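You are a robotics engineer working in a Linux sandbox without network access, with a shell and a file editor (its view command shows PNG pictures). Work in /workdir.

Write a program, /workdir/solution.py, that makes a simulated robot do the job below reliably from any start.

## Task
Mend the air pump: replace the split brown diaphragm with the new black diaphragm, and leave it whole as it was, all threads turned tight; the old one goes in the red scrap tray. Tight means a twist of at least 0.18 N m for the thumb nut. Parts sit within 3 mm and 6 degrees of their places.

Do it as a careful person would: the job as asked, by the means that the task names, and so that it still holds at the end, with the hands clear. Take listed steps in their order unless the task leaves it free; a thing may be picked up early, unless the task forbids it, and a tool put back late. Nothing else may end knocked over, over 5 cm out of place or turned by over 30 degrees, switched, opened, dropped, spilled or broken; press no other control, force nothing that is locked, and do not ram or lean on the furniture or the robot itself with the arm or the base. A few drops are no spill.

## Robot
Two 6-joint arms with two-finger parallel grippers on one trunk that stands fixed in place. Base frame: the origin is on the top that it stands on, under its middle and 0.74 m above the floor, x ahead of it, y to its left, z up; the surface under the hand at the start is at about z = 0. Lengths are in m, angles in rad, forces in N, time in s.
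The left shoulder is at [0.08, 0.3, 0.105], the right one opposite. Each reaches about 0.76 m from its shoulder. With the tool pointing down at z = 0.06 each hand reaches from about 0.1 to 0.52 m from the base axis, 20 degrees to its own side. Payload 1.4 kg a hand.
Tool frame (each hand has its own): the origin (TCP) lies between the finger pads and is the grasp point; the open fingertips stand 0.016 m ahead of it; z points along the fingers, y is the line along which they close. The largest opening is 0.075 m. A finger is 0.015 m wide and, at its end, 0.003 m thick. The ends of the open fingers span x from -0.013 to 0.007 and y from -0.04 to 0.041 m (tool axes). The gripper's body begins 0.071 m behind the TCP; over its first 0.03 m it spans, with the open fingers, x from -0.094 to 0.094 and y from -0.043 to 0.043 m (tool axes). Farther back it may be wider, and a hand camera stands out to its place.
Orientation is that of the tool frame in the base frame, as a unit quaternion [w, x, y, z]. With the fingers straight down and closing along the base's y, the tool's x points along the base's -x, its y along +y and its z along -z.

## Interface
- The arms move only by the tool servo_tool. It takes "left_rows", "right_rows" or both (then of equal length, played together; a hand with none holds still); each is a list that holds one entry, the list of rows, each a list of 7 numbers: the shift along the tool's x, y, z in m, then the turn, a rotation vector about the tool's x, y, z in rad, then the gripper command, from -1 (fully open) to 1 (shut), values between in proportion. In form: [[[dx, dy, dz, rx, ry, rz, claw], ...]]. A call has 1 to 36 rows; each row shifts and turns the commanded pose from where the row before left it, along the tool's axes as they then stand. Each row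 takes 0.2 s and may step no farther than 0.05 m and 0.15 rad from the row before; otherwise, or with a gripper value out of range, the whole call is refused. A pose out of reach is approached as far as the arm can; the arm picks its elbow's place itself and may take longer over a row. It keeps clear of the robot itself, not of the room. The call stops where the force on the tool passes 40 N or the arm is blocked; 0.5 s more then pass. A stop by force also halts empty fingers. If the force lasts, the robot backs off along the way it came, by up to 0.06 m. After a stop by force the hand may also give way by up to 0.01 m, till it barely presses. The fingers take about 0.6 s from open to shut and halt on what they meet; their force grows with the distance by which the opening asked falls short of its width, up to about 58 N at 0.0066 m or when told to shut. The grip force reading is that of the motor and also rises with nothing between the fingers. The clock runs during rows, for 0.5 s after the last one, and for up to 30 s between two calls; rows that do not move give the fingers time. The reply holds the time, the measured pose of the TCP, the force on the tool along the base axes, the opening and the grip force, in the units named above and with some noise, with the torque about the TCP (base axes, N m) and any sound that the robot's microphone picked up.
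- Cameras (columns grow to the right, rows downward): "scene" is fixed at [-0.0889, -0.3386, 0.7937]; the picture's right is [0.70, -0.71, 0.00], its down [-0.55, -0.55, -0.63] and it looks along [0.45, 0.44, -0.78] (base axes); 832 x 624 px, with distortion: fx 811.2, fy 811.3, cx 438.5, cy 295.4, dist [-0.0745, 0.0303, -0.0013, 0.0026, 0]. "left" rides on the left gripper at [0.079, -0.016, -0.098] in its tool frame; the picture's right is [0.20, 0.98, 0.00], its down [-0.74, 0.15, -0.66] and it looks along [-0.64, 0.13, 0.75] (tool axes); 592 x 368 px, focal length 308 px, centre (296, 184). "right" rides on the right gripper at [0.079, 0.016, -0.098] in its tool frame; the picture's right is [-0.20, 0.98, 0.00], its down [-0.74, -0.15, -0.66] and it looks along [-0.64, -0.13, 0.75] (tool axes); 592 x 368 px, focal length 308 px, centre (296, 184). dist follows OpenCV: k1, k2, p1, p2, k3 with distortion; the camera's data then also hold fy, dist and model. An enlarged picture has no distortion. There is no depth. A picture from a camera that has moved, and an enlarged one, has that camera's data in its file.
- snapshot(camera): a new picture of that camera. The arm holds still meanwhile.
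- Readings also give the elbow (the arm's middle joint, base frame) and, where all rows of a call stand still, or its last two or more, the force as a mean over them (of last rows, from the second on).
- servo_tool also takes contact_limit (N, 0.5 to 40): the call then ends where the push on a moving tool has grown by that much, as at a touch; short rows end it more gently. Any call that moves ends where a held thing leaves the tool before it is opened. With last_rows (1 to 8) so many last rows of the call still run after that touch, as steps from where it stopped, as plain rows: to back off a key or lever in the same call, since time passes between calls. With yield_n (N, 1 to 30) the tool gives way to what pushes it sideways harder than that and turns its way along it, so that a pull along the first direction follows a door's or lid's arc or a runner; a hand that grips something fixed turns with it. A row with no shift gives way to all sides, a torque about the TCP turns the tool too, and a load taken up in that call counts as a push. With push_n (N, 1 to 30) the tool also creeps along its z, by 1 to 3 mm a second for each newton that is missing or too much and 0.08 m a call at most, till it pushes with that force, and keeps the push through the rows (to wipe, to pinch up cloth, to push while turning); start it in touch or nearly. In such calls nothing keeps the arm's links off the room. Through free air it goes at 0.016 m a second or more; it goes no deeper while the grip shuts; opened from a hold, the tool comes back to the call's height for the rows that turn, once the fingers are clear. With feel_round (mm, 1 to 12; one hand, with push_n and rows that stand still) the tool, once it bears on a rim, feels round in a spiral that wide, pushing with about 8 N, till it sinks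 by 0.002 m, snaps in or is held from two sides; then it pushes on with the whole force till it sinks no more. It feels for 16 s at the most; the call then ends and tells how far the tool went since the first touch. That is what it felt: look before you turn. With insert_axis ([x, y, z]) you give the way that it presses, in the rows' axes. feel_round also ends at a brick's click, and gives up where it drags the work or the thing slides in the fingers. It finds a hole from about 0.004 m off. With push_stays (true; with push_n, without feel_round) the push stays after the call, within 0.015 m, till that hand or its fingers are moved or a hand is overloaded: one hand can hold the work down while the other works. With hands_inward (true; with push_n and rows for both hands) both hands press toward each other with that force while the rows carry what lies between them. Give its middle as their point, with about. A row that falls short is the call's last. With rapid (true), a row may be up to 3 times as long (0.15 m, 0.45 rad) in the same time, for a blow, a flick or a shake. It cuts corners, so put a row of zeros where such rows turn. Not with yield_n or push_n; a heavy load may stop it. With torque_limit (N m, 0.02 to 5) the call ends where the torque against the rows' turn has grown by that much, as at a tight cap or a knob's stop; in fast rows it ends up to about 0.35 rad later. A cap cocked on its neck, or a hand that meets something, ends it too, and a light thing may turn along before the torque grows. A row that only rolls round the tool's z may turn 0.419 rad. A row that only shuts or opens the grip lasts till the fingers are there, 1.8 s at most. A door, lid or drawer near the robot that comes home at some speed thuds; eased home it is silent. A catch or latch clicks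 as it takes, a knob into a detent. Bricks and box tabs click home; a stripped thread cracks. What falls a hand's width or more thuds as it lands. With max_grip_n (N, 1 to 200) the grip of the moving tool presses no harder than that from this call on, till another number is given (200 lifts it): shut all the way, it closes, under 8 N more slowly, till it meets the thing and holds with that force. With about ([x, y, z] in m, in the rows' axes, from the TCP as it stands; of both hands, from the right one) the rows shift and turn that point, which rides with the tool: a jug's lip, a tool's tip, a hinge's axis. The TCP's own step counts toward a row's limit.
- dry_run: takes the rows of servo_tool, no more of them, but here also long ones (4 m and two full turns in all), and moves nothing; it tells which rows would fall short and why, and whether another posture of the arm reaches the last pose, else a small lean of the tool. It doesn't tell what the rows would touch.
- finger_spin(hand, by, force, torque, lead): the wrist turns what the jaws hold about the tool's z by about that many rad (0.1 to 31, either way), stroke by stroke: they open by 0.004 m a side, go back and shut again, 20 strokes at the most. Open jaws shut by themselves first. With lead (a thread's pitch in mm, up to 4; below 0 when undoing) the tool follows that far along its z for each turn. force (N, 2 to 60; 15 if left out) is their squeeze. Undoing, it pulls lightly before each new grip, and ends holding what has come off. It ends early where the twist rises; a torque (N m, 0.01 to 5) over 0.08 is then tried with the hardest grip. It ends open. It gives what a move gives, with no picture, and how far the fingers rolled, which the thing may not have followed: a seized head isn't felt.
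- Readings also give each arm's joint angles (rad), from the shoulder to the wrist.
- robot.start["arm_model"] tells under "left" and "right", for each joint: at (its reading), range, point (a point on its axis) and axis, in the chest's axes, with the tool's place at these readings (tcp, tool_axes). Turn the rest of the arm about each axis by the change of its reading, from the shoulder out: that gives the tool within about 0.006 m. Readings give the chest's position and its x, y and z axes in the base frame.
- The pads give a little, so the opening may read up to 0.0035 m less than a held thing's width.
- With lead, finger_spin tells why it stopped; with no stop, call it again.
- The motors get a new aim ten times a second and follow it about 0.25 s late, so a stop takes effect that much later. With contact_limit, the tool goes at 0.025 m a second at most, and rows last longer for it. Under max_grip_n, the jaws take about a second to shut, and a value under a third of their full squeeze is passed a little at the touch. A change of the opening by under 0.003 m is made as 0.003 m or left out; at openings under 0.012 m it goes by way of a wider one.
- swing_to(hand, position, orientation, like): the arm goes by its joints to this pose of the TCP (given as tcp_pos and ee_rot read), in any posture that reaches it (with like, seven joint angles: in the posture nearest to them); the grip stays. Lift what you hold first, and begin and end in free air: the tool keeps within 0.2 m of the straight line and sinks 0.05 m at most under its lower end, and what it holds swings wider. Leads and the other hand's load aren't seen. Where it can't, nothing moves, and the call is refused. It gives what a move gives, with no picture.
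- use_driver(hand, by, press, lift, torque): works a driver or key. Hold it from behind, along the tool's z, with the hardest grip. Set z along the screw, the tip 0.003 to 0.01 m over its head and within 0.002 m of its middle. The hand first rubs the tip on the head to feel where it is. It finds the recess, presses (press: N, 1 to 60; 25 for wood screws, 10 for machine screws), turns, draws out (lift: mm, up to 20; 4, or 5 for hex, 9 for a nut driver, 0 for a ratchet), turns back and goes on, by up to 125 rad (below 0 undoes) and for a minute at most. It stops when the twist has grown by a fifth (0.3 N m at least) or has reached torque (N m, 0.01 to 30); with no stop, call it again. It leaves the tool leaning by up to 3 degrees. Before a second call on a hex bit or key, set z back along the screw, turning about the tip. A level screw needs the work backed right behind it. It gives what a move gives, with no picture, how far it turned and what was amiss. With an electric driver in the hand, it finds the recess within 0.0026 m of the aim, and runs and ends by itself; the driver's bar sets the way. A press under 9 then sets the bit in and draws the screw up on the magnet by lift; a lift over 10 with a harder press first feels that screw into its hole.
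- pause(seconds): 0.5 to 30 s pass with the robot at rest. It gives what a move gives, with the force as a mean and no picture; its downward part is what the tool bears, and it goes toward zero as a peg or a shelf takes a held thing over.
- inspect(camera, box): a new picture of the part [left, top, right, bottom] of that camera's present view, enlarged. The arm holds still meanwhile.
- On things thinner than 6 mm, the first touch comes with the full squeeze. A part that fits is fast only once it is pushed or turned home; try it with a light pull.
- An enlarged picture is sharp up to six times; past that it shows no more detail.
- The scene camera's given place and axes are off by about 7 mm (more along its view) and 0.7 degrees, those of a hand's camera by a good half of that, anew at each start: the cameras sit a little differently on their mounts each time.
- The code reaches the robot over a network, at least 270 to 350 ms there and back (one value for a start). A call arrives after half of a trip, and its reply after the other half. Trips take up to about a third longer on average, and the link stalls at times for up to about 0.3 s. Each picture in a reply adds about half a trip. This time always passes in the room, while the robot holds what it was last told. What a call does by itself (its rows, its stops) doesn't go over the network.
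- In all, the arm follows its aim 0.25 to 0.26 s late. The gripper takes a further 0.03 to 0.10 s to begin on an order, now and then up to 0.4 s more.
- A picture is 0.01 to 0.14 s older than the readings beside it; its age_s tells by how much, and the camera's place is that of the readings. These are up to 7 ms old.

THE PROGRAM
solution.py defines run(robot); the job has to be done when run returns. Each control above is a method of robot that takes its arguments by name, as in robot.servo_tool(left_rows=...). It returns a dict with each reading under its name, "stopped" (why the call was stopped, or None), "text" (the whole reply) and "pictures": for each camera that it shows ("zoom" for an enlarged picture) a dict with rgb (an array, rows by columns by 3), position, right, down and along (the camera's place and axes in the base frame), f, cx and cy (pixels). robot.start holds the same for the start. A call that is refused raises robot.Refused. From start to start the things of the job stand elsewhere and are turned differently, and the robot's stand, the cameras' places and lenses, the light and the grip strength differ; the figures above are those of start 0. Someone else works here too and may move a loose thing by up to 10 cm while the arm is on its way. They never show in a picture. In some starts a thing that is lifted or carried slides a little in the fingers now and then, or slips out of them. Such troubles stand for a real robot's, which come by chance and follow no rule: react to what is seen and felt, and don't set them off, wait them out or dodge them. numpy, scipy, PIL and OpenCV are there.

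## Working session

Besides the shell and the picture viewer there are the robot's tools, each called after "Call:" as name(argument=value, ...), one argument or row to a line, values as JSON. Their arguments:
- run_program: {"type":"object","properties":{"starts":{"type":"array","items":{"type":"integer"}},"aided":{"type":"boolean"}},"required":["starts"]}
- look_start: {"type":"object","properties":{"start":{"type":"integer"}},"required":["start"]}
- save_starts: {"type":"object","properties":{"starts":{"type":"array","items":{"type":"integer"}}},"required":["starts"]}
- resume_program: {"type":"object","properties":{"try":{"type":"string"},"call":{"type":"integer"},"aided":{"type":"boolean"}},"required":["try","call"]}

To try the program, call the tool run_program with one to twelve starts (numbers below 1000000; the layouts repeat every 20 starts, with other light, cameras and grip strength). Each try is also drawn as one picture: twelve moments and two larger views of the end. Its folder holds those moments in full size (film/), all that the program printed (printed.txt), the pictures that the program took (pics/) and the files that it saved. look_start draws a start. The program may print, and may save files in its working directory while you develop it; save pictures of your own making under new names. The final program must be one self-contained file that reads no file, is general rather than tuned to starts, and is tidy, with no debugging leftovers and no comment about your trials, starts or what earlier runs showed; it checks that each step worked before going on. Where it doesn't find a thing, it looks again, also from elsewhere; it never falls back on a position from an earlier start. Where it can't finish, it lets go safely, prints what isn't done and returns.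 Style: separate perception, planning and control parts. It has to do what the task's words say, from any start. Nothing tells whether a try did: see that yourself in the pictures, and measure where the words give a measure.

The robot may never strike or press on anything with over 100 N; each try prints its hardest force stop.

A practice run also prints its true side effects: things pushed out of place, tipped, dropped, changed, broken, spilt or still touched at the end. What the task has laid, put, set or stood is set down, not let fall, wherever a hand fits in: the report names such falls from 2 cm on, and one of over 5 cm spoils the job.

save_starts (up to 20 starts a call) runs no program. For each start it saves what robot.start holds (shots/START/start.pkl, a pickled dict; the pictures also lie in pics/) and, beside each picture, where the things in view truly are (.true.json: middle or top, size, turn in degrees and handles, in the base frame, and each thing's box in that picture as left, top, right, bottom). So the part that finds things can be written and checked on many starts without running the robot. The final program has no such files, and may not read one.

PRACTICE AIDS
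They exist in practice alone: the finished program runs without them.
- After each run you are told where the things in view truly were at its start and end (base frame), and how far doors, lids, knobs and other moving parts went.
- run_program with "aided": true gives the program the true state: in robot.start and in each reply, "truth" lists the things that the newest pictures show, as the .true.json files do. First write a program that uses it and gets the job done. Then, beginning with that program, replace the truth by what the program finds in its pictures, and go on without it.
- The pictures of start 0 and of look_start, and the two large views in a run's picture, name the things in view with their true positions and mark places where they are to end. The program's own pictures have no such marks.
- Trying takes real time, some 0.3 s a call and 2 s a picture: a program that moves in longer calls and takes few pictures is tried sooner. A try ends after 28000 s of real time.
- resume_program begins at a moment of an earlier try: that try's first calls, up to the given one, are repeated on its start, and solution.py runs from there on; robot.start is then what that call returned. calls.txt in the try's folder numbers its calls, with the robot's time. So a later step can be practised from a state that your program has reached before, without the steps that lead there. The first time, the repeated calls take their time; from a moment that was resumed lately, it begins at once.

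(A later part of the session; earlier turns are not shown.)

```bash
cd /workdir && cat src/47_two.py src/50_hand.py src/55_station.py
```

```text
# ======================================================================================
# Planning: turning a nut, and holding the pump down while the other hand pulls
# ======================================================================================

@dataclass
class Strokes:
    """A grasp on a nut, and the headings between which the hand can turn it."""
    cost: float
    arm: Arm
    grasp: np.ndarray
    low: float
    high: float

    def tool(self, pose, heading):
        return flat(*pose[:3, 3], heading) @ inv(self.grasp)

    def heading(self, tool):
        middle = (self.low + self.high) / 2
        return middle + wrap(yaw_of(tool @ self.grasp) - middle)


def plan_strokes(arms, nut, bench, obstacles, current):
    seat, plans = bench.pump.pose @ nut.seat, []
    for arm, lean in product(arms, np.array([0, 4, 8, 12, 17, 22]) * DEG):
        body, grasp = gripper(arm.side, int((nut.kind.width + PLAY) / MM)), grasp_of(nut.kind.pinch, lean)

        def serves(heading):
            tool = flat(*seat[:3, 3], heading) @ inv(grasp)
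            return min(arm.room(tool), arm.room(raised(tool, 0.025))) > 0 and headroom(body, tool, obstacles) > -1 * MM

        headings = arm.azimuth(seat[:3, 3]) + np.arange(-100, 101, 10) * DEG
        run = max((list(run) for good, run in groupby(headings, serves) if good), key=len, default=[])
        if len(run) > 8:
            cost = lean / (10 * DEG) + (21 - len(run)) / 4 + 0.4 * (arm is not current)
            plans.append(Strokes(cost, arm, grasp, run[0], run[-1]))
    if not plans:
        raise Trouble(f"no hand can turn the {nut.name}")
    return min(plans, key=lambda plan: plan.cost)


PRESS_SPOTS = (12, 0, 22), (12, -13, 22), (12, 13, 22), (37, 0, 34), (-33, -18, 22), (-33, 18, 22)
PUMP_WEIGHT = 5.0


@dataclass
class Hold:
    """Shut fingertips on the chassis at a spot, given in the pump's frame."""
    arm: Arm
    spot: np.ndarray
    tool: np.ndarray

    @property
    def cost(self):
        return self.press_for(16) / 4 + np.arccos(-self.tool[2, 2]) / (30 * DEG)

    @cached_property
    def solid(self):
        return Solid(placed(gripper(self.arm.side, 0).shapes, self.tool), 0.012)

    def press_for(self, pull):
        """The force that keeps the chassis from tipping over any of its edges under a pull at the boss."""
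        edges = np.array([(1, 0, 78), (-1, 0, 78), (0, 1, 28), (0, -1, 28)])
        boss, spot = (edges[:, 2] - edges[:, :2] @ xy for xy in ((-12, 0), self.spot[:2] / MM))
        return ((pull * boss - PUMP_WEIGHT * edges[:, 2]) / spot).max()


def holds(arm, pump, obstacles):
    body, tips = gripper(arm.side, 0), np.array([(x, y, 16) for x in (-4.5, 5.5) for y in (-3, 3)]) * MM
    for spot, turn, lean, roll in product(np.array(PRESS_SPOTS) * MM, range(-60, 61, 20), (30, 42, 54, 66),
                                          (-105, -70, -35, 0, 35, 70, 105)):
        point = apply(pump, spot)
        R = pointing_down(ZERO, arm.azimuth(point) + turn * DEG, lean * DEG)[:3, :3] @ rot(UP * roll * DEG)
        corners = tips @ R.T
        tool = frame(R, point - np.r_[corners[:, :2].mean(0), corners[:, 2].min()])
        if apply(tool, body.points)[:, 2].min() > 0.02 and min(arm.room(tool), arm.room(raised(tool, 0.05))) > 0.05:
            if headroom(body, raised(tool, 4 * MM), obstacles) > 2.5 * MM:
                yield Hold(arm, spot, tool)


def pulls(arm, bench, obstacles):
    """The grasps on the old diaphragm; those with which it cannot go straight to the tray cost more."""
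    part, tray = bench.old, tray_goal(bench, bench.old)
    body = gripper(arm.side, int((part.kind.width + PLAY) / MM))
    for lean in 0, 10, -10, 20, -20, 30:
        grasp = grasp_of(part.kind.pinch, lean * DEG)
        detour = choose(arm, part, grasp, tray.options, tray.rise, bench.board, obstacles) is None
        for spun in spins(part, bench.pose_of(part)):
            tool = spun @ inv(grasp)
            if min(arm.room(tool), arm.room(raised(tool, 0.05))) > 0.03 and headroom(body, tool, obstacles) > 0:
                yield Transfer(awkwardness(arm, tool, bench.board) + 1.5 * detour, arm, grasp, Reach(0, spun, tool))


def plan_pulls(arms, bench):
    """Pairs of a hold on the chassis and a grasp on the old diaphragm that leave each other room, the best first."""
    part, pairs, ranked = bench.old, [], []
    for puller, holder in (arms, arms[::-1]):
        grasps = list(pulls(puller, bench, surroundings(bench, arms, part)))
        if grasps:
            pairs += product(holds(holder, bench.pump.pose, surroundings(bench, arms)), grasps)
    for hold, pull in sorted(pairs, key=lambda pair: pair[0].cost + pair[1].cost):
        cost, body = hold.cost + pull.cost, gripper(pull.arm.side, int((part.kind.width + PLAY) / MM))
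        while ranked and ranked[0][0] < cost:
            yield ranked.pop(0)[1:]
        if norm(apply(hold.tool, (-0.03, 0, -0.09)) - apply(pull.pick.tool, (-0.03, 0, -0.09))) > 0.11:
            room = AMPLE
            for dz in (0, 0.02, 0.04):
                room = min(room, headroom(body, raised(pull.pick.tool, dz), [hold.solid])) if room > 4 * MM else room
            if room > 4 * MM:
                ranked = sorted(ranked + [(cost + max(0, 0.014 - room) / (4 * MM), hold, pull)], key=lambda entry: entry[0])
    yield from (entry[1:] for entry in ranked)


# ======================================================================================
# Control: one hand
# ======================================================================================

class Hand(Arm):
    """Moves one hand by true poses, and looks with its camera."""

    def __init__(self, robot, side):
        super().__init__(side, robot.start)
        self.robot, self.reply = robot, robot.start
        self.claw, self.aim, self.heard = -1.0, None, ""
        self.given_mount, self.looks = inv(self.read) @ View(robot.start["pictures"][side]).given, 1
        self.mount, self.mounted, self.calibrated, self.grey = self.given_mount, False, False, np.float32([4.9, 0, 0])
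        self.load, self.grasp, self.first_grasp, self.partner = None, None, None, None

    def reading(self, name):
        return np.array(self.reply[f"{self.side}_{name}"])

    @property
    def read(self):
        w, x, y, z = self.reading("ee_rot")
        return frame(Rotation.from_quat([x, y, z, w]).as_matrix(), self.reading("tcp_pos"))

    @property
    def pose(self):
        return self.error.true(self.read)

    @property
    def gap(self):
        return float(self.reading("finger_gap"))

    @property
    def empty(self):
        return gripper(self.side, int(self.gap / MM))

    @property
    def body(self):
        return Solid(self.empty.shapes + placed(self.load.shapes, self.grasp)) if self.load else self.empty

    def mask(self, view, margin):
        """The pixels of this hand's view that the two grippers cover."""
        return finger_mask(view, self.gap, margin) | view.mask(clouds(placed(self.partner.empty.shapes, self.partner.pose)))

    def picture(self):
        """A picture that is posed by the arm's model."""
        view = View(self.robot.snapshot(camera=self.side)["pictures"][self.side])
        self.looks += 1
        scatter = difference(self.given_mount, inv(self.read) @ view.given)
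        self.given_mount = nudged(self.given_mount, np.clip(scatter, -0.002, 0.002) / min(self.looks, 20))
        read = view.given @ inv(self.given_mount)
        view.pose, view.mount, view.gap = self.error.true(read) @ self.mount, self.mount, self.gap
        view.doubt = carried(self.error.doubt(read) + np.diag([1.5 * MM] * 3 + [0.008] * 3) ** 2, view.eye - view.tool[:3, 3])
        view.covered = self.mask(view, 3)
        return view

    def learn(self, view):
        self.error.learn(view.given @ inv(self.given_mount), view.tool, carried(view.doubt, view.tool[:3, 3] - view.eye))
        self.base = self.error.base() * [1, 1, 0]

    def measure_mount(self):
        """Finds how the camera truly sits from pictures of the fingers; returns whether they showed well enough."""
        views = []
        for gap in (20 * MM, 45 * MM, OPEN):
            self.open(gap)
            views.append(self.picture())
        mount, support = fit_mount(views, self.given_mount)
        self.mounted = support > 0.4
        self.mount = mount if self.mounted else self.mount
        return self.mounted

    def look(self, board):
        """A picture whose pose is taken from the grid where that shows; the arm's model learns from it."""
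        view = self.picture()
        if register(view, board) and self.aim is None:
            self.learn(view)
        self.grey = view.balance(board, self.grey)
        if self.load:
            self.load.pose = view.tool @ self.grasp
        return view

    def close_up(self, view, points):
        """An enlarged picture of what lies round these points, posed like the view just taken."""
        uv = view.project(points)
        half = np.clip(0.65 * (np.ptp(uv, axis=0) / view.size).max(), 0.12, 0.5) * view.size
        middle = np.clip((uv.min(0) + uv.max(0)) / 2, half, view.size - half)
        box = [int(value) for value in np.r_[middle - half, middle + half]]
        zoom = View(self.robot.inspect(camera=self.side, box=box)["pictures"]["zoom"])
        zoom.pose, zoom.grey = view.pose @ inv(view.given) @ zoom.given, view.grey
        zoom.mount = inv(view.tool) @ zoom.pose
        zoom.covered = self.mask(zoom, int(2 * zoom.f / view.f))
        return zoom

    def rows(self, reads, start=None, limits=(0.045, 0.14)):
        """Rows through poses as they read."""
        rows, here = [], self.read if start is None else start
        for read in reads:
            for pose in between(here, read, *limits):
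                step = inv(here) @ pose
                rows.append([float(value) for value in (*step[:3, 3], *rotvec(step[:3, :3]), self.claw)])
                here = pose
        return rows

    def rows_along(self, legs, start=None):
        """Rows through legs of true poses, with a halt between the legs."""
        here, rows = self.read if start is None else start, []
        for leg in legs:
            reads = [self.error.read(pose) for pose in leg]
            rows += self.still(bool(rows)) + self.rows(reads, here)
            here = reads[-1]
        return rows

    def still(self, count=1):
        return [[0.0] * 6 + [float(self.claw)]] * count

    def send(self, rows, **options):
        """Plays rows; returns why they were stopped, if they were."""
        for first in range(0, len(rows), 36):
            self.reply = self.robot.servo_tool(**{f"{self.side}_rows": [rows[first:first + 36]]}, **options)
            self.heard += " ".join(line for line in self.reply["text"].splitlines() if "heard" in line)
            if self.load and (self.gap < 6 * MM or "left the tool" in (self.reply["stopped"] or "")):
                raise Lost(self.load, f"has slipped out of the {self.side} hand")
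            if self.reply["stopped"]:
                return self.reply["stopped"]
        return None

    def follow(self, legs, tolerance=5 * MM):
        """Goes along legs of poses, corrects what is left beyond the tolerance and makes sure of being there."""
        target = legs[-1][-1]
        for _ in range(4):
            stopped = self.send(self.rows_along(legs))
            off = difference(self.pose, target)
            left = max(norm(off[:3]), 0.05 * norm(off[3:]))
            if stopped or left > 0.025:
                raise Trouble(f"the {self.side} hand was held up ({stopped or 'it fell short'})")
            if left < tolerance:
                return
            legs = [between(self.pose, target, 0.01, 0.1)]
        if left > tolerance + 3 * MM:
            raise Trouble(f"the {self.side} hand does not get to its place")

    def move(self, target, tolerance=5 * MM, step=0.012):
        self.follow([between(self.pose, target, step, 0.1)], tolerance)

    def sink(self, depth, step=4 * MM):
        """Goes straight down, whether or not something stops the hand on the way."""
        self.send(self.rows_along([between(self.pose, raised(self.pose, -depth), step, 0.1)]))

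    def turn(self, pivot, angle, rise=0.0, **options):
        """Turns about the vertical through a point in one quick stroke; returns why that was stopped, if it was."""
        start, shares = self.pose, np.linspace(0, 1, int(abs(angle) / (17 * DEG)) + 2)[1:]
        reads = [self.error.read(raised(about(pivot, UP * angle * share) @ start, rise * share)) for share in shares]
        return self.send(self.rows(reads, limits=(0.1, 0.4)), rapid=True, **options)

    def exert(self, force=ZERO, point=ZERO, at=None):
        """Loads the joints so that the tool, held where it is or at a read pose, exerts this force at a point."""
        aim = self.kinematics.loaded(self.read if at is None else at, force, point)
        start, self.aim = self.read if self.aim is None else self.aim, aim
        return self.send(self.rows([aim], start, (8 * MM, 0.05)) + self.still(2))

    def relax(self):
        if self.aim is not None:
            self.exert()
            self.aim = None

    def open(self, gap):
        self.claw, self.load = 1 - 2 * min(gap, OPEN) / OPEN, None
        self.send(self.still())

    def shut(self, force):
        self.claw = 1.0
        self.send(self.still(), max_grip_n=force)


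# ======================================================================================
# Control: getting the hands about, and keeping track of the things
# ======================================================================================

class Station:
    """The two hands at the bench."""

    def __init__(self, robot):
        self.robot, self.bench, self.current, self.recent = robot, Bench(), None, []
        self.hands = left, right = Hand(robot, "left"), Hand(robot, "right")
        left.partner, right.partner = right, left

    def obstacles(self, *left_out):
        held = [hand.load for hand in self.hands if hand.load]
        return [] if self.bench.board is None else surroundings(self.bench, self.hands, *left_out, *held)

    def travel(self, hand, goal, tolerance=8 * MM):
        obstacles = self.obstacles() + [Solid(placed(hand.partner.body.shapes, hand.partner.pose), 0.015)]
        hand.follow(route(hand, hand.body, hand.pose, goal, obstacles), tolerance)

    def rest(self, hand):
        pose = rest_pose(hand, self.bench.board)
        if norm(difference(hand.pose, pose)[:3]) > 0.04:
            self.travel(hand, pose, 0.02)

    def rest_both(self):
        for hand in sorted(self.hands, key=lambda hand: hand is not self.current):
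            self.rest(hand)

    def use(self, hand):
        """Gives a hand the bench to itself."""
        self.rest(hand.partner)
        self.current = hand

    def nearest_hand(self, point):
        return min(self.hands, key=lambda hand: norm(hand.base - point) - 0.1 * (hand is self.current) + 0.3 * bool(hand.load))

    def calibrate(self, hand):
        """Learns how the hand's camera sits and where the board lies before it."""
        bench = self.bench
        self.use(hand)
        for tool in survey_poses(hand):
            self.travel(hand, tool, 0.02)
            if not hand.mounted and not hand.measure_mount():
                continue
            view = hand.picture()
            expected, board = view.tool, find_board(view)
            if board is not None:
                if bench.board is None:
                    off = difference(view.tool, expected)
                    bench.board = flat(*off[:2]) @ about(view.tool[:3, 3], UP * off[5] / 2) @ board
                view.pose = bench.board @ inv(board) @ view.pose
                hand.learn(view)
                hand.grey, hand.calibrated = view.balance(bench.board, hand.grey), True
                return self.recent.append(view)
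        raise Trouble(f"the {hand.side} hand's camera does not make out the board")

    def views(self, hand, points=None):
        """A picture, and a close-up of the points if there are any."""
        view = hand.look(self.bench.board)
        return [view] if points is None else [view, hand.close_up(view, points)]

    def hover(self, point, back=0.03):
        """Takes a hand to one vantage on a point after the other, and yields it there."""
        hand = self.nearest_hand(point)
        self.use(hand)
        for tool in vantages(hand, point, self.bench.board, self.obstacles(), back):
            self.travel(hand, tool)
            yield hand

    def lookouts(self, part):
        """Views from ever more places, beginning where a part was last seen."""
        near = (self.current.pose if part.pose is None else part.pose)[:3, 3] * [1, 1, 0]
        spots = [apply(self.bench.board, [x, y, 0]) for x in (-0.27, -0.09, 0.09, 0.27) for y in (-0.16, 0.04)]
        for spot in [near] * (part.pose is not None) + sorted(spots, key=lambda spot: norm(spot - near)):
            for hand in self.hover(spot):
                self.recent += self.views(hand)
                yield self.recent[-1]

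    def examine(self, part, point):
        """Looks at a point from two sides, and places the part if it shows there."""
        bench, close_ups = self.bench, []
        ring = point + Cylinder.spokes(HEADINGS[::3]) * (np.abs(part.kind.footprint).max() + 0.025)
        for hand in self.hover(point, 0.03 if part.period else 0.08):
            view, close_up = self.views(hand, ring)
            self.recent.append(view)
            close_ups.append(close_up)
        sighting = close_ups and (search(close_ups, part, bench) or search(close_ups[::-1], part, bench))
        if sighting:
            part.place(sighting.pose)
            if part.seat is not None and not bench.pump.lost and is_on_pins(part, inv(bench.pump.pose) @ part.pose):
                part.sits, part.astray = inv(bench.pump.pose) @ part.pose, False

    def find(self, part):
        """Follows up whatever looks like a lost part; the poorer leads wait till the whole bench has been seen."""
        lookouts, pending, tried, seen = self.lookouts(part), [], [], 0
        while part.lost:
            pending += [lead for view in self.recent[seen:] for lead in leads(view, part, self.bench)]
            pending = [(score, point) for score, point in pending if all(norm(point - other) > 0.03 for other in tried)]
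            seen, (score, point) = len(self.recent), max(pending, key=lambda lead: lead[0], default=(0, None))
            if score > 0.5 and len(tried) < 10 or next(lookouts, None) is None:
                if point is None or len(tried) > 16:
                    raise Trouble(f"the {part.name} cannot be found")
                tried.append(point)
                self.examine(part, point)

    def forget(self, part):
        """Gives up what is known of a part's place, and the pictures from before."""
        for hand in self.hands:
            if hand.load is part:
                hand.load = None
        part.pose, part.sits, part.lost, self.recent = self.bench.pose_of(part), None, True, []
        part.astray = part.seat is not None

    def confirm(self, views, part):
        """Measures a loose part, or the pump, which should be where it was last seen."""
        sighting = sight_again(views, part, self.bench)
        if sighting is None:
            raise Lost(part)
        if norm(sighting.pose[:3, 3] - part.pose[:3, 3]) > 0.012:
            raise Lost(part, "has moved")
        part.place(sighting.pose)

    def measure(self, views, part):
        """Measures a part where it lies, or where it sits on the pump."""
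        bench = self.bench
        if part.sits is None:
            return self.confirm(views, part)
        self.confirm(views, bench.pump)
        sighting = sight_seated(views, part, bench)
        if sighting is None:
            raise Lost(part)
        part.sits = inv(bench.pump.pose) @ sighting.pose

    def views_of(self, part):
        """Takes a hand over a part, and returns what it sees there."""
        for hand in self.hover(self.bench.pose_of(part)[:3, 3]):
            return self.views(hand)
        raise Trouble(f"the {part.name} is out of the hands' sight")
```

```bash
cd /workdir && cat src/57_skills.py
```

```text
# ======================================================================================
# Control: taking, setting down and fitting parts
# ======================================================================================

SLACK = 4 * MM  # how far above its place a part may be let go


class Handling(Station):

    def holder(self, part):
        return next((hand for hand in self.hands if hand.load is part), None)

    def approach(self, hand, part, tool):
        """Brings the open fingers round a part, from above and by sight, to about this pose."""
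        bench, gap = self.bench, min(part.kind.width + PLAY, OPEN)
        anchor = bench.pose_of(part)

        def aim():
            pose = bench.pose_of(part)
            if part.period:
                return pose @ inv(anchor) @ tool
            return flat(*(apply(pose, part.kind.pinch) - apply(anchor, part.kind.pinch))) @ tool

        if abs(hand.gap - gap) > 3 * MM:
            hand.open(gap)
        self.travel(hand, raised(tool, 0.05 if hand.room(raised(tool, 0.05)) > 0 else 0.03))
        for height, tolerance in ((0.022, 2 * MM), (0, 1.5 * MM)):
            self.measure(self.views(hand), part)
            hand.move(raised(aim(), height), tolerance)
        self.measure(self.views(hand), part)
        if norm(difference(hand.pose, aim())[:3]) > 1.5 * MM:
            hand.move(aim(), 1.5 * MM)

    def grip(self, hand, part, force):
        hand.shut(force)
        if not 0.3 * part.kind.width < hand.gap < part.kind.width + 4 * MM:
            raise Trouble(f"the fingers have not got hold of the {part.name}")

    def take(self, hand, part, pose):
        """From now on the gripped part, which is at this pose, goes with the hand."""
        hand.load, hand.grasp = part, inv(hand.pose) @ pose
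        hand.grasp[1, 3] -= apply(hand.grasp, part.kind.pinch)[1]
        hand.first_grasp = hand.grasp
        part.pose, part.sits = pose, None

    def check_hold(self, hand, points=None):
        """Sees how the load sits in the fingers, and returns the views."""
        part = hand.load
        own = apply(hand.pose @ hand.grasp, edge_points(part.shapes))
        views = self.views(hand, None if points is None else np.r_[own, points])
        tool = views[0].tool
        steady, slipped = (sight_held(views, part, tool, hand.first_grasp, hand.gap, slip) for slip in (False, True))
        if slipped.good and slipped.found > 1.25 * steady.found:
            hand.grasp = hand.first_grasp = inv(tool) @ slipped.pose @ hand.first_grasp
        elif steady.good:
            hand.grasp = inv(tool) @ steady.pose @ hand.first_grasp
        part.pose = tool @ hand.grasp
        return views

    def seize(self, part, plan):
        hand, bench = plan.arm, self.bench
        self.use(hand)
        spin = inv(bench.pose_of(part)) @ plan.pick.pose
        self.approach(hand, part, plan.pick.tool)
        self.grip(hand, part, part.kind.grip)
        hand.look(bench.board)
        self.take(hand, part, bench.pose_of(part) @ spin)
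        return hand

    def pick(self, part, plan):
        rise = 0.03 if part.sits is None else max(0.03, part.kind.rise)
        hand = self.seize(part, plan)
        hand.move(raised(hand.pose, rise), step=6 * MM)
        self.check_hold(hand)

    def peek(self, hand, tool, points):
        """Views of the points from beside a pose, if the load would hide them from there."""
        if in_sight(hand, hand.body, tool, points) > 0.25:
            return None
        self.travel(hand, beside(hand, hand.body, tool, points, self.obstacles()))
        return self.views(hand, points)

    def set_down(self, hand, reach, rise):
        """Lowers the load till it stands, lets go and sees where it has come to lie."""
        part, above = hand.load, raised(reach.tool, rise)
        patch = apply(reach.pose, part.kind.footprint + 0.012 * np.sign(part.kind.footprint))
        if views := self.peek(hand, above, patch):
            self.check_place(views, patch)
        self.travel(hand, above)
        self.check_place(self.check_hold(hand), patch)
        tool = reach.pose @ inv(hand.grasp)
        if hand.room(tool) < -0.03 or headroom(hand.empty, raised(tool, SLACK), self.obstacles()) < -2 * MM:
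            raise Trouble(f"the {part.name} has shifted in the fingers")
        hand.move(raised(tool, 6 * MM), 2 * MM)
        hand.sink(hand.pose[2, 3] - tool[2, 3] + 1.5 * MM)
        hand.open(part.kind.width + PLAY)
        part.place(reach.pose)
        part.astray = False
        hand.move(raised(tool, 0.03))
        if is_upright(reach.pose):
            self.confirm(self.views(hand), part)
        else:
            self.forget(part)
            self.find(part)

    def check_place(self, views, patch):
        """Makes sure that the tray is under a part that goes into it, and that any other place is still bare."""
        if norm(patch.mean(0) - self.bench.tray.pose[:3, 3]) < 0.03:
            self.confirm(views, self.bench.tray)
        elif part := intruder(views[0], patch, self.bench):
            raise Lost(part, "has moved")

    def plan(self, part, goal_for, spares=()):
        """How to take a part to a goal: by its usual grasp, else by the first of the spare ones that serves."""
        obstacles = self.obstacles(part)
        plans = (plan_transfer(self.hands, part, pinch, goal_for, self.bench, obstacles, self.current)
                 for pinch in [part.kind.pinch] + [(x * MM, 0, z * MM) for x, z in spares])
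        return next(filter(None, plans), None)

    def reach_for(self, hand, goal):
        best = partial(choose, hand, hand.load, hand.grasp, goal.options, goal.rise, self.bench.board, self.obstacles())
        return best() or best(SLACK)

    def park(self, part, shared=False):
        """Takes a part, if it is not yet held, and sets it down in a free place; a round one as upright as may be."""
        goals = {hand: parking_goal(self.bench, part, self.hands if shared else [hand]) for hand in self.hands}

        def goal_for(hand, grasp):
            return goals[hand] if part.period else righting_goal(goals[hand], part, hand, grasp)

        if not self.holder(part):
            plan = self.plan(part, goal_for, part.kind.spares)
            if plan is None:
                raise Trouble(f"no hand can move the {part.name}")
            self.pick(part, plan)
        hand = self.holder(part)
        goal = goal_for(hand, hand.grasp)
        reach = self.reach_for(hand, goal)
        if reach is None:
            raise Trouble(f"the {hand.side} hand has no place for the {part.name}")
        self.set_down(hand, reach, goal.rise)

    def fetch(self, part, goal_of):
        """Gets a part into a hand that can take it to a goal, by way of the other hand if need be."""
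        for _ in range(12):
            hand, goal = self.holder(part), goal_of(self.bench, part)
            if hand:
                if reach := self.reach_for(hand, goal):
                    return hand, reach, goal.rise
                self.park(part, shared=True)
            elif not is_upright(self.bench.pose_of(part)):
                self.park(part)
            elif plan := self.plan(part, lambda hand, grasp: goal):
                self.pick(part, plan)
            else:
                self.park(part, shared=True)
        raise Trouble(f"no hand can bring the {part.name} to its place")

    def line_up(self, hand, part, reach):
        """Holds the load just over its pins, and measures both; returns its seat in the pump's frame."""
        bench = self.bench
        seat, aside = inv(bench.pump.pose) @ reach.pose, None
        if part is bench.cover:
            aside = self.peek(hand, raised(reach.tool, part.kind.rise), apply(bench.pump.pose, edge_points(BLOCK, 0.02)))
        if aside:
            self.confirm(aside, bench.pump)
        for height in np.unique([max(part.kind.rise, part.kind.entry + 0.02), part.kind.entry + 0.012])[::-1]:
            tool = raised(bench.pump.pose @ seat, height) @ inv(hand.grasp)
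            if height > part.kind.entry + 0.015:
                self.travel(hand, tool if hand.room(tool) > 0 else raised(reach.tool, part.kind.rise), 2 * MM)
            else:
                hand.move(tool, 1.5 * MM, 6 * MM)
            pins = apply(bench.pump.pose @ seat, part.kind.footprint + UP * part.kind.entry)
            views = self.check_hold(hand, pins)
            if not aside:
                self.confirm(views, bench.pump)
            if part.kind is NUT:
                part.seat = sight_stud(views, part, bench)
                seat[:2, 3] = part.seat[:2, 3]
        return seat

    def feel_height(self, hand, nut, goal):
        """Rests the nut on top of its stud, which tells what a picture cannot: how far it is from the camera."""
        aside = flat(*hand.pose[:2, 1] * 4.5 * MM) @ goal
        hand.move(raised(aside, nut.kind.entry + 5 * MM) @ inv(hand.grasp), 1.2 * MM)
        hand.sink((hand.pose @ hand.grasp)[2, 3] - goal[2, 3] - nut.kind.entry + 4 * MM, 1.5 * MM)
        view = self.check_hold(hand)[0]
        ray, error = nut.pose[:3, 3] - view.eye, goal[2, 3] + nut.kind.entry - nut.pose[2, 3]
        nut.pose = flat(*ray / ray[2] * error) @ nut.pose
        hand.grasp = hand.first_grasp = inv(view.tool) @ nut.pose

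    def engage(self, hand, part, reach):
        """Sets the load on its pins, trying again beside the spot till it is seen to sink onto them."""
        seat, entry, pressed, touched = self.line_up(hand, part, reach), part.kind.entry, 0.0, False
        if part.kind is NUT:
            self.feel_height(hand, part, self.bench.pump.pose @ seat)
            touched = True
        for _ in range(10):
            goal = self.bench.pump.pose @ seat
            off = difference(goal, part.pose)
            if off[2] < entry - 2 * MM and norm(off[:2]) < 2.5 * MM:
                return goal
            astray = norm(off[:2]) + abs(off[5]) * part.kind.footprint[:, 0].max() * 0.5 * bool(part.period)
            over = off[2] < entry + 5 * MM
            depth = entry - 4.5 * MM if over and (astray < 2 * MM or touched) else entry + 2.5 * MM
            top = max(entry + 5 * MM, off[2]) + pressed
            legs = [] if over and astray < 0.6 * MM and not touched else [[raised(goal, top) @ inv(hand.grasp)]]
            last = legs[0][0] if legs else hand.pose
            legs.append(between(last, raised(last, depth + pressed - (top if legs else off[2])), 1.2 * MM, 0.1))
            hand.send(hand.rows_along(legs))
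            touched = depth < entry
            self.check_hold(hand) if touched and off[2] < entry + 1 * MM else hand.look(self.bench.board)
            pressed = max(0.0, part.pose[2, 3] - goal[2, 3] - depth) if touched else 0.0
        hand.move(raised(hand.pose, 0.015))
        raise Trouble(f"the {part.name} does not go onto its pins")

    def let_go(self, hand, part):
        """Leaves the load on the pump."""
        hand.open(part.kind.width + PLAY)
        part.sits, part.astray = part.seat, False
        hand.move(raised(hand.pose, 0.03))
        self.measure(self.views(hand, apply(self.bench.pose_of(part), edge_points(part.shapes))), part)
        if not is_seated(part):
            raise Trouble(f"the {part.name} does not sit in its place")
```

```bash
cd /workdir && cat src/60_job.py
```

```text
# ======================================================================================
# Control: the job
# ======================================================================================

PITCH = 1 * MM
THREAD = 6 * MM  # how far a nut goes up before it is free
TIGHT = 0.18


@dataclass
class Step:
    """Something that is to be done, and the part that is handled in it."""
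    name: str
    action: partial
    part: Part = None


class Job(Handling):

    def __init__(self, robot):
        super().__init__(robot)
        self.undone, self.tight, self.checked, self.troubled = {}, set(), False, False

    def steps(self):
        """What is left to do, in its order, as things now stand."""
        bench, steps = self.bench, []

        def add(name, action, part):
            steps.append(Step(name.format(part.name), partial(action, part), part))

        for hand in sorted(self.hands, key=lambda hand: len(hand.mishaps)):
            if not hand.calibrated:
                steps.append(Step(f"find the board with the {hand.side} hand", partial(self.calibrate, hand)))
        steps += [Step(f"find the {part.name}", partial(self.find, part)) for part in bench.parts if part.lost]
        for part in bench.loose(bench.old):
            if part.astray and not self.holder(part) and touches_something(bench, part):
                add("move the {} out of the way", self.park, part)
        unfitted = list(dropwhile(is_seated, [bench.new, bench.lever, bench.cover]))
        for part in bench.nuts + unfitted[:0:-1] if unfitted else []:
            if part.sits is not None:
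                add("take off the {}", self.take_off, part)
        if bench.old.sits is not None or bench.old.astray or self.holder(bench.old) or not lies_in_tray(bench, bench.old):
            add("put the {} in the scrap tray", self.scrap, bench.old)
        for part in unfitted:
            add("fit the {}", self.fit_diaphragm if part is bench.new else self.put_back, part)
        for nut in bench.nuts:
            if unfitted or nut not in self.tight:
                add("screw on and tighten the {}", self.fit_nut, nut)
        return steps + [Step("check the work", partial(self.inspect))] * (not self.checked)

    def take_off(self, part):
        if part.kind is NUT:
            self.unscrew(part)
        elif part is self.bench.lever:
            self.look_inside()
        self.park(part)

    def strokes(self, nut, clockwise):
        """Stands the open fingers round the nut, ready for a stroke, over and over; yields the hand and its plan."""
        bench = self.bench
        plan = plan_strokes(self.hands, nut, bench, self.obstacles(nut), self.current)
        hand, start = plan.arm, plan.high if clockwise else plan.low
        self.use(hand)
        if norm(apply(hand.pose @ plan.grasp, ZERO) - bench.pose_of(nut)[:3, 3]) > 0.01:
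            tools = [plan.tool(bench.pose_of(nut), heading) for heading in np.linspace(plan.low, plan.high, 9)]
            self.approach(hand, nut, min(tools, key=lambda tool: awkwardness(hand, tool, bench.board)))
        else:
            hand.move(plan.tool(bench.pose_of(nut), np.clip(plan.heading(hand.pose), plan.low, plan.high)))
        while True:
            views = self.views(hand)
            hand.turn(bench.pose_of(nut)[:3, 3], start - plan.heading(hand.pose))
            hand.move(plan.tool(bench.pose_of(nut), start), 2 * MM)
            self.measure(views + self.views(hand), nut)
            tool = plan.tool(bench.pose_of(nut), start)
            if norm(difference(hand.pose, tool)[:3]) > 1.2 * MM:
                hand.move(tool, 1.5 * MM)
            yield hand, plan
            hand.open(nut.kind.width + PLAY)

    def unscrew(self, nut):
        stiff = nut not in self.undone
        self.tight.discard(nut)
        for hand, plan in islice(self.strokes(nut, clockwise=False), 45):
            pivot, span = self.bench.pose_of(nut)[:3, 3], plan.high - plan.low
            self.grip(hand, nut, 58 if stiff else nut.kind.grip)
            if stiff:
                self.twist(hand, pivot, np.arange(1, 6) * 8 * DEG)
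                span -= 40 * DEG
            stiff = bool(hand.turn(pivot, span, PITCH * span / (2 * np.pi), torque_limit=0.2))
            self.undone[nut] = self.undone.get(nut, 0.0) + PITCH * span / (2 * np.pi) * (not stiff)
            if self.undone[nut] > THREAD + 0.1 * MM and lift_of(nut) > THREAD - 2 * MM:
                if self.lift_nut(hand, nut):
                    return
        raise Trouble(f"the {nut.name} does not come off")

    def lift_nut(self, hand, nut):
        """Draws the nut off its stud, unless the pump comes up with it."""
        bench, start, sits = self.bench, hand.pose, nut.sits
        position = (bench.pump.pose @ nut.seat)[:3, 3] + UP * THREAD
        self.take(hand, nut, flat(*position, yaw_of(start) + np.pi))
        hand.move(raised(start, 9 * MM), step=3 * MM)
        view = self.check_hold(hand)[0]
        if pump_stays_down(view, bench, nut, 9 * MM):
            hand.move(raised(start, 0.018))
            return True
        hand.move(start, step=3 * MM)
        hand.load, nut.sits = None, sits
        return False

    def twist(self, hand, pivot, angles, enough=np.inf):
        """Turns the gripped nut slowly while pressing the pump down; returns the greatest twist felt twice running."""
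        start, point, felt, last = hand.read, apply(inv(hand.pose), pivot), 0.0, 0.0
        hand.exert(-11 * UP, point, start)
        for angle in angles:
            hand.exert(-11 * UP, point, about(apply(start, point), UP * angle) @ start)
            torque = -np.sign(angle) * hand.reading("wrist_torque")[2]
            felt, last = max(felt, min(torque, last)), torque
            if felt > enough:
                break
        hand.relax()
        return felt

    def look_inside(self):
        """With the cover off it shows which end of the pump is which."""
        bench = self.bench
        judge = Likeness(self.views_of(bench.pump), bench.pump, bench)
        sighting = best_of(Sighting(judge, bench.pump.pose @ flat(yaw=yaw)) for yaw in (0, np.pi))
        if sighting is None:
            raise Lost(bench.pump)
        bench.pump.place(sighting.pose)
        self.measure(judge.views, bench.lever)

    def fits_both(self, hold, pull):
        """Asks the robot whether the two arms get to these poses, one after the other, without meeting."""
        ways = []
        for hand, tool in ((hold.arm, hold.tool), (pull.arm, pull.pick.tool)):
            swing = hand.swing(hand.pose, raised(tool, 0.05))
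            poses = [swing[int(k)] for k in np.linspace(0, len(swing) - 1, 9)[1:]] + between(swing[-1], tool, 0.02, 1)
            ways.append(hand.rows([hand.error.read(pose) for pose in poses], limits=(1, 3)))
        rows = {f"{hold.arm.side}_rows": [ways[0] + hold.arm.still(len(ways[1]))],
                f"{pull.arm.side}_rows": [pull.arm.still(len(ways[0])) + ways[1]]}
        return "short" not in self.robot.dry_run(**rows)["text"]

    def hold_down(self, hold):
        hand, pump = hold.arm, self.bench.pump
        relation = inv(pump.pose) @ hold.tool
        hand.shut(10)
        self.travel(hand, raised(hold.tool, 0.05))
        for height in (0.018, 5 * MM):
            views = self.views(hand)
            if Likeness(views, pump)(pump.pose)[1].max() > 0.4:
                self.confirm(views, pump)
            hand.move(raised(pump.pose @ relation, height), 2 * MM)
        hand.look(self.bench.board)
        hand.move(raised(pump.pose @ relation, 3 * MM), 1.5 * MM)
        hand.sink(5 * MM, 2 * MM)
        hand.exert(-5 * UP, UP * FINGERTIP)

    def pull_off(self):
        """One hand holds the chassis down while the other pulls the diaphragm off its boss."""
        bench, old = self.bench, self.bench.old
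        self.rest_both()
        for hand in self.hands:
            hand.open(old.kind.width + PLAY)
        hold, pull = next((pair for pair in islice(plan_pulls(self.hands, bench), 80) if self.fits_both(*pair)), (None, None))
        if hold is None:
            raise Trouble("the two hands find no room at the pump")
        holder, puller = hold.arm, pull.arm
        spin, before = inv(bench.pose_of(old)) @ pull.pick.pose, bench.pump.pose
        self.hold_down(hold)
        self.current = puller
        self.approach(puller, old, bench.pump.pose @ inv(before) @ pull.pick.tool)
        self.grip(puller, old, 45)
        pose, start, held = bench.pose_of(old) @ spin, puller.read, holder.read
        puller.heard = holder.heard = ""
        for force in range(6, 27, 2):
            holder.exert(-np.clip(hold.press_for(force) + 5, 10, 28) * UP, UP * FINGERTIP, held)
            puller.exert(force * UP, UP * 10 * MM, start)
            rise, popped = puller.read[2, 3] - start[2, 3], "pop" in puller.heard + holder.heard
            if popped or rise > 8 * MM:
                break
        old.pose = puller.pose @ inv(puller.error.true(start)) @ pose
        if not (popped or rise > 8 * MM and pump_stays_down(puller.look(bench.board), bench, old, rise)):
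            puller.exert(at=start)
            raise Trouble("the old diaphragm does not come off")
        self.take(puller, old, old.pose)
        puller.relax()
        holder.relax()
        puller.move(raised(puller.error.true(start), 0.045))
        self.rest(puller)
        holder.move(raised(holder.pose, 0.03))
        self.rest(holder)
        holder.open(OPEN)

    def scrap(self, old):
        if old.sits is not None:
            self.pull_off()
        self.set_down(*self.fetch(old, tray_goal))

    def push_home(self, hand, part):
        """Presses on the diaphragm, ever harder, till it snaps on."""
        start, hand.heard = hand.read, ""
        point = apply(inv(hand.pose), part.pose[:3, 3])
        for force in range(8, 31, 3):
            hand.exert(-force * UP, point, start)
            if "snap" in hand.heard or start[2, 3] - hand.read[2, 3] > 7 * MM:
                break
        hand.relax()

    def fit_diaphragm(self, new):
        if new.sits is None:
            hand, reach, _ = self.fetch(new, seat_goal)
            self.engage(hand, new, reach)
        elif plan := self.plan(new, lambda hand, grasp: seat_goal(self.bench, new)):
            hand = self.seize(new, plan)
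        else:
            raise Trouble("no hand gets at the new diaphragm")
        hand.shut(50)
        self.push_home(hand, new)
        self.let_go(hand, new)

    def put_back(self, part):
        hand, reach, _ = self.fetch(part, seat_goal)
        goal = self.engage(hand, part, reach)
        hand.sink(part.pose[2, 3] - goal[2, 3] + 2 * MM, 2 * MM)
        self.let_go(hand, part)

    def start_nut(self, nut):
        hand, reach, _ = self.fetch(nut, seat_goal)
        self.engage(hand, nut, reach)
        hand.open(nut.kind.width + PLAY)
        nut.sits, nut.astray = raised(nut.seat, THREAD), False

    def fit_nut(self, nut):
        bench, idle, snug = self.bench, [], False
        if nut.sits is None:
            self.start_nut(nut)
        for hand, plan in islice(self.strokes(nut, clockwise=True), 45):
            pivot, span = bench.pose_of(nut)[:3, 3], plan.high - plan.low
            if snug and lift_of(nut) < 2.2 * MM:
                self.grip(hand, nut, 58)
                friction = np.median(idle) if idle else 0.06
                twist = self.twist(hand, pivot, -np.arange(2, 22) * 3 * DEG, friction + TIGHT + 0.1) - friction
                if twist > TIGHT + 0.04:
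                    self.tight.add(nut)
                    hand.open(nut.kind.width + PLAY)
                    return hand.move(raised(hand.pose, 0.025))
                snug = twist > 0.08
            else:
                self.grip(hand, nut, nut.kind.grip)
                snug = bool(hand.turn(pivot, -span, -PITCH * span / (2 * np.pi), torque_limit=0.15))
                if not snug and lift_of(nut) > 2.2 * MM:
                    idle.append(hand.reading("wrist_torque")[2])
        raise Trouble(f"the {nut.name} does not get tight")

    def inspect(self):
        """Looks once more at all that has been put in place; what is amiss comes back among the steps."""
        bench = self.bench
        for part in (*bench.nuts, bench.cover, bench.tray, bench.old):
            self.measure(self.views_of(part), part)
        self.tight, self.checked = set(filter(is_seated, bench.nuts)), True

    def make_safe(self):
        """After trouble: takes all force off the work, lets go of what cannot be carried and lifts the hands clear."""
        for hand in self.hands:
            hand.relax()
        for hand in sorted(self.hands, key=lambda hand: hand is not self.current):
            if hand.claw == 1 and not hand.load and hand.gap > 6 * MM:
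                hand.open(hand.gap + PLAY)
            clear = lifted(hand, hand.body, hand.pose, CRUISE)
            if clear is not None and clear[2, 3] > hand.pose[2, 3] + 5 * MM:
                hand.send(hand.rows_along([between(hand.pose, clear, 0.01, 0.1)]))
        self.troubled = False

    def attempt(self, action):
        """Whether an action has worked; what has gone wrong in it is noted."""
        try:
            if self.troubled:
                self.make_safe()
            action()
        except (Trouble, self.robot.Refused) as trouble:
            print(f"Trouble: {trouble}.")
            self.troubled, self.checked = True, False
            if self.current:
                self.current.mishaps.append(self.current.pose)
            if isinstance(trouble, Lost):
                self.forget(trouble.part)
                self.tight.discard(trouble.part)
        return not self.troubled

    def park_loads(self, kept=None):
        for hand in self.hands:
            if hand.load not in (None, kept):
                self.park(hand.load)

    def do(self, step):
        if step.part:
            self.park_loads(step.part)
        step.action()

    def work(self):
        """Takes the next step, over and over, till none is left or one has been tried too often."""
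        tries = Counter()
        while (steps := self.steps()) and tries[steps[0].name] < 10:
            tries[steps[0].name] += 1
            self.attempt(partial(self.do, steps[0]))

    def lower_loads(self):
        """Sets down whatever is still held, right where the hand is."""
        for hand in self.hands:
            if hand.load:
                down = between(hand.pose, raised(hand.pose, -apply(hand.pose, hand.body.points)[:, 2].min()), 4 * MM, 1)
                hand.send(hand.rows_along([down]), contact_limit=5)
                hand.open(OPEN)
                self.make_safe()

    def finish(self):
        """Leaves the hands empty and clear of the work."""
        for action in (self.park_loads, self.lower_loads, self.rest_both):
            any(self.attempt(action) for _ in range(3))


def run(robot):
    job = Job(robot)
    job.work()
    undone = [step.name for step in job.steps()]
    job.finish()
    print(f"Not done: {'; '.join(undone)}." if undone else "The pump is mended.")
```

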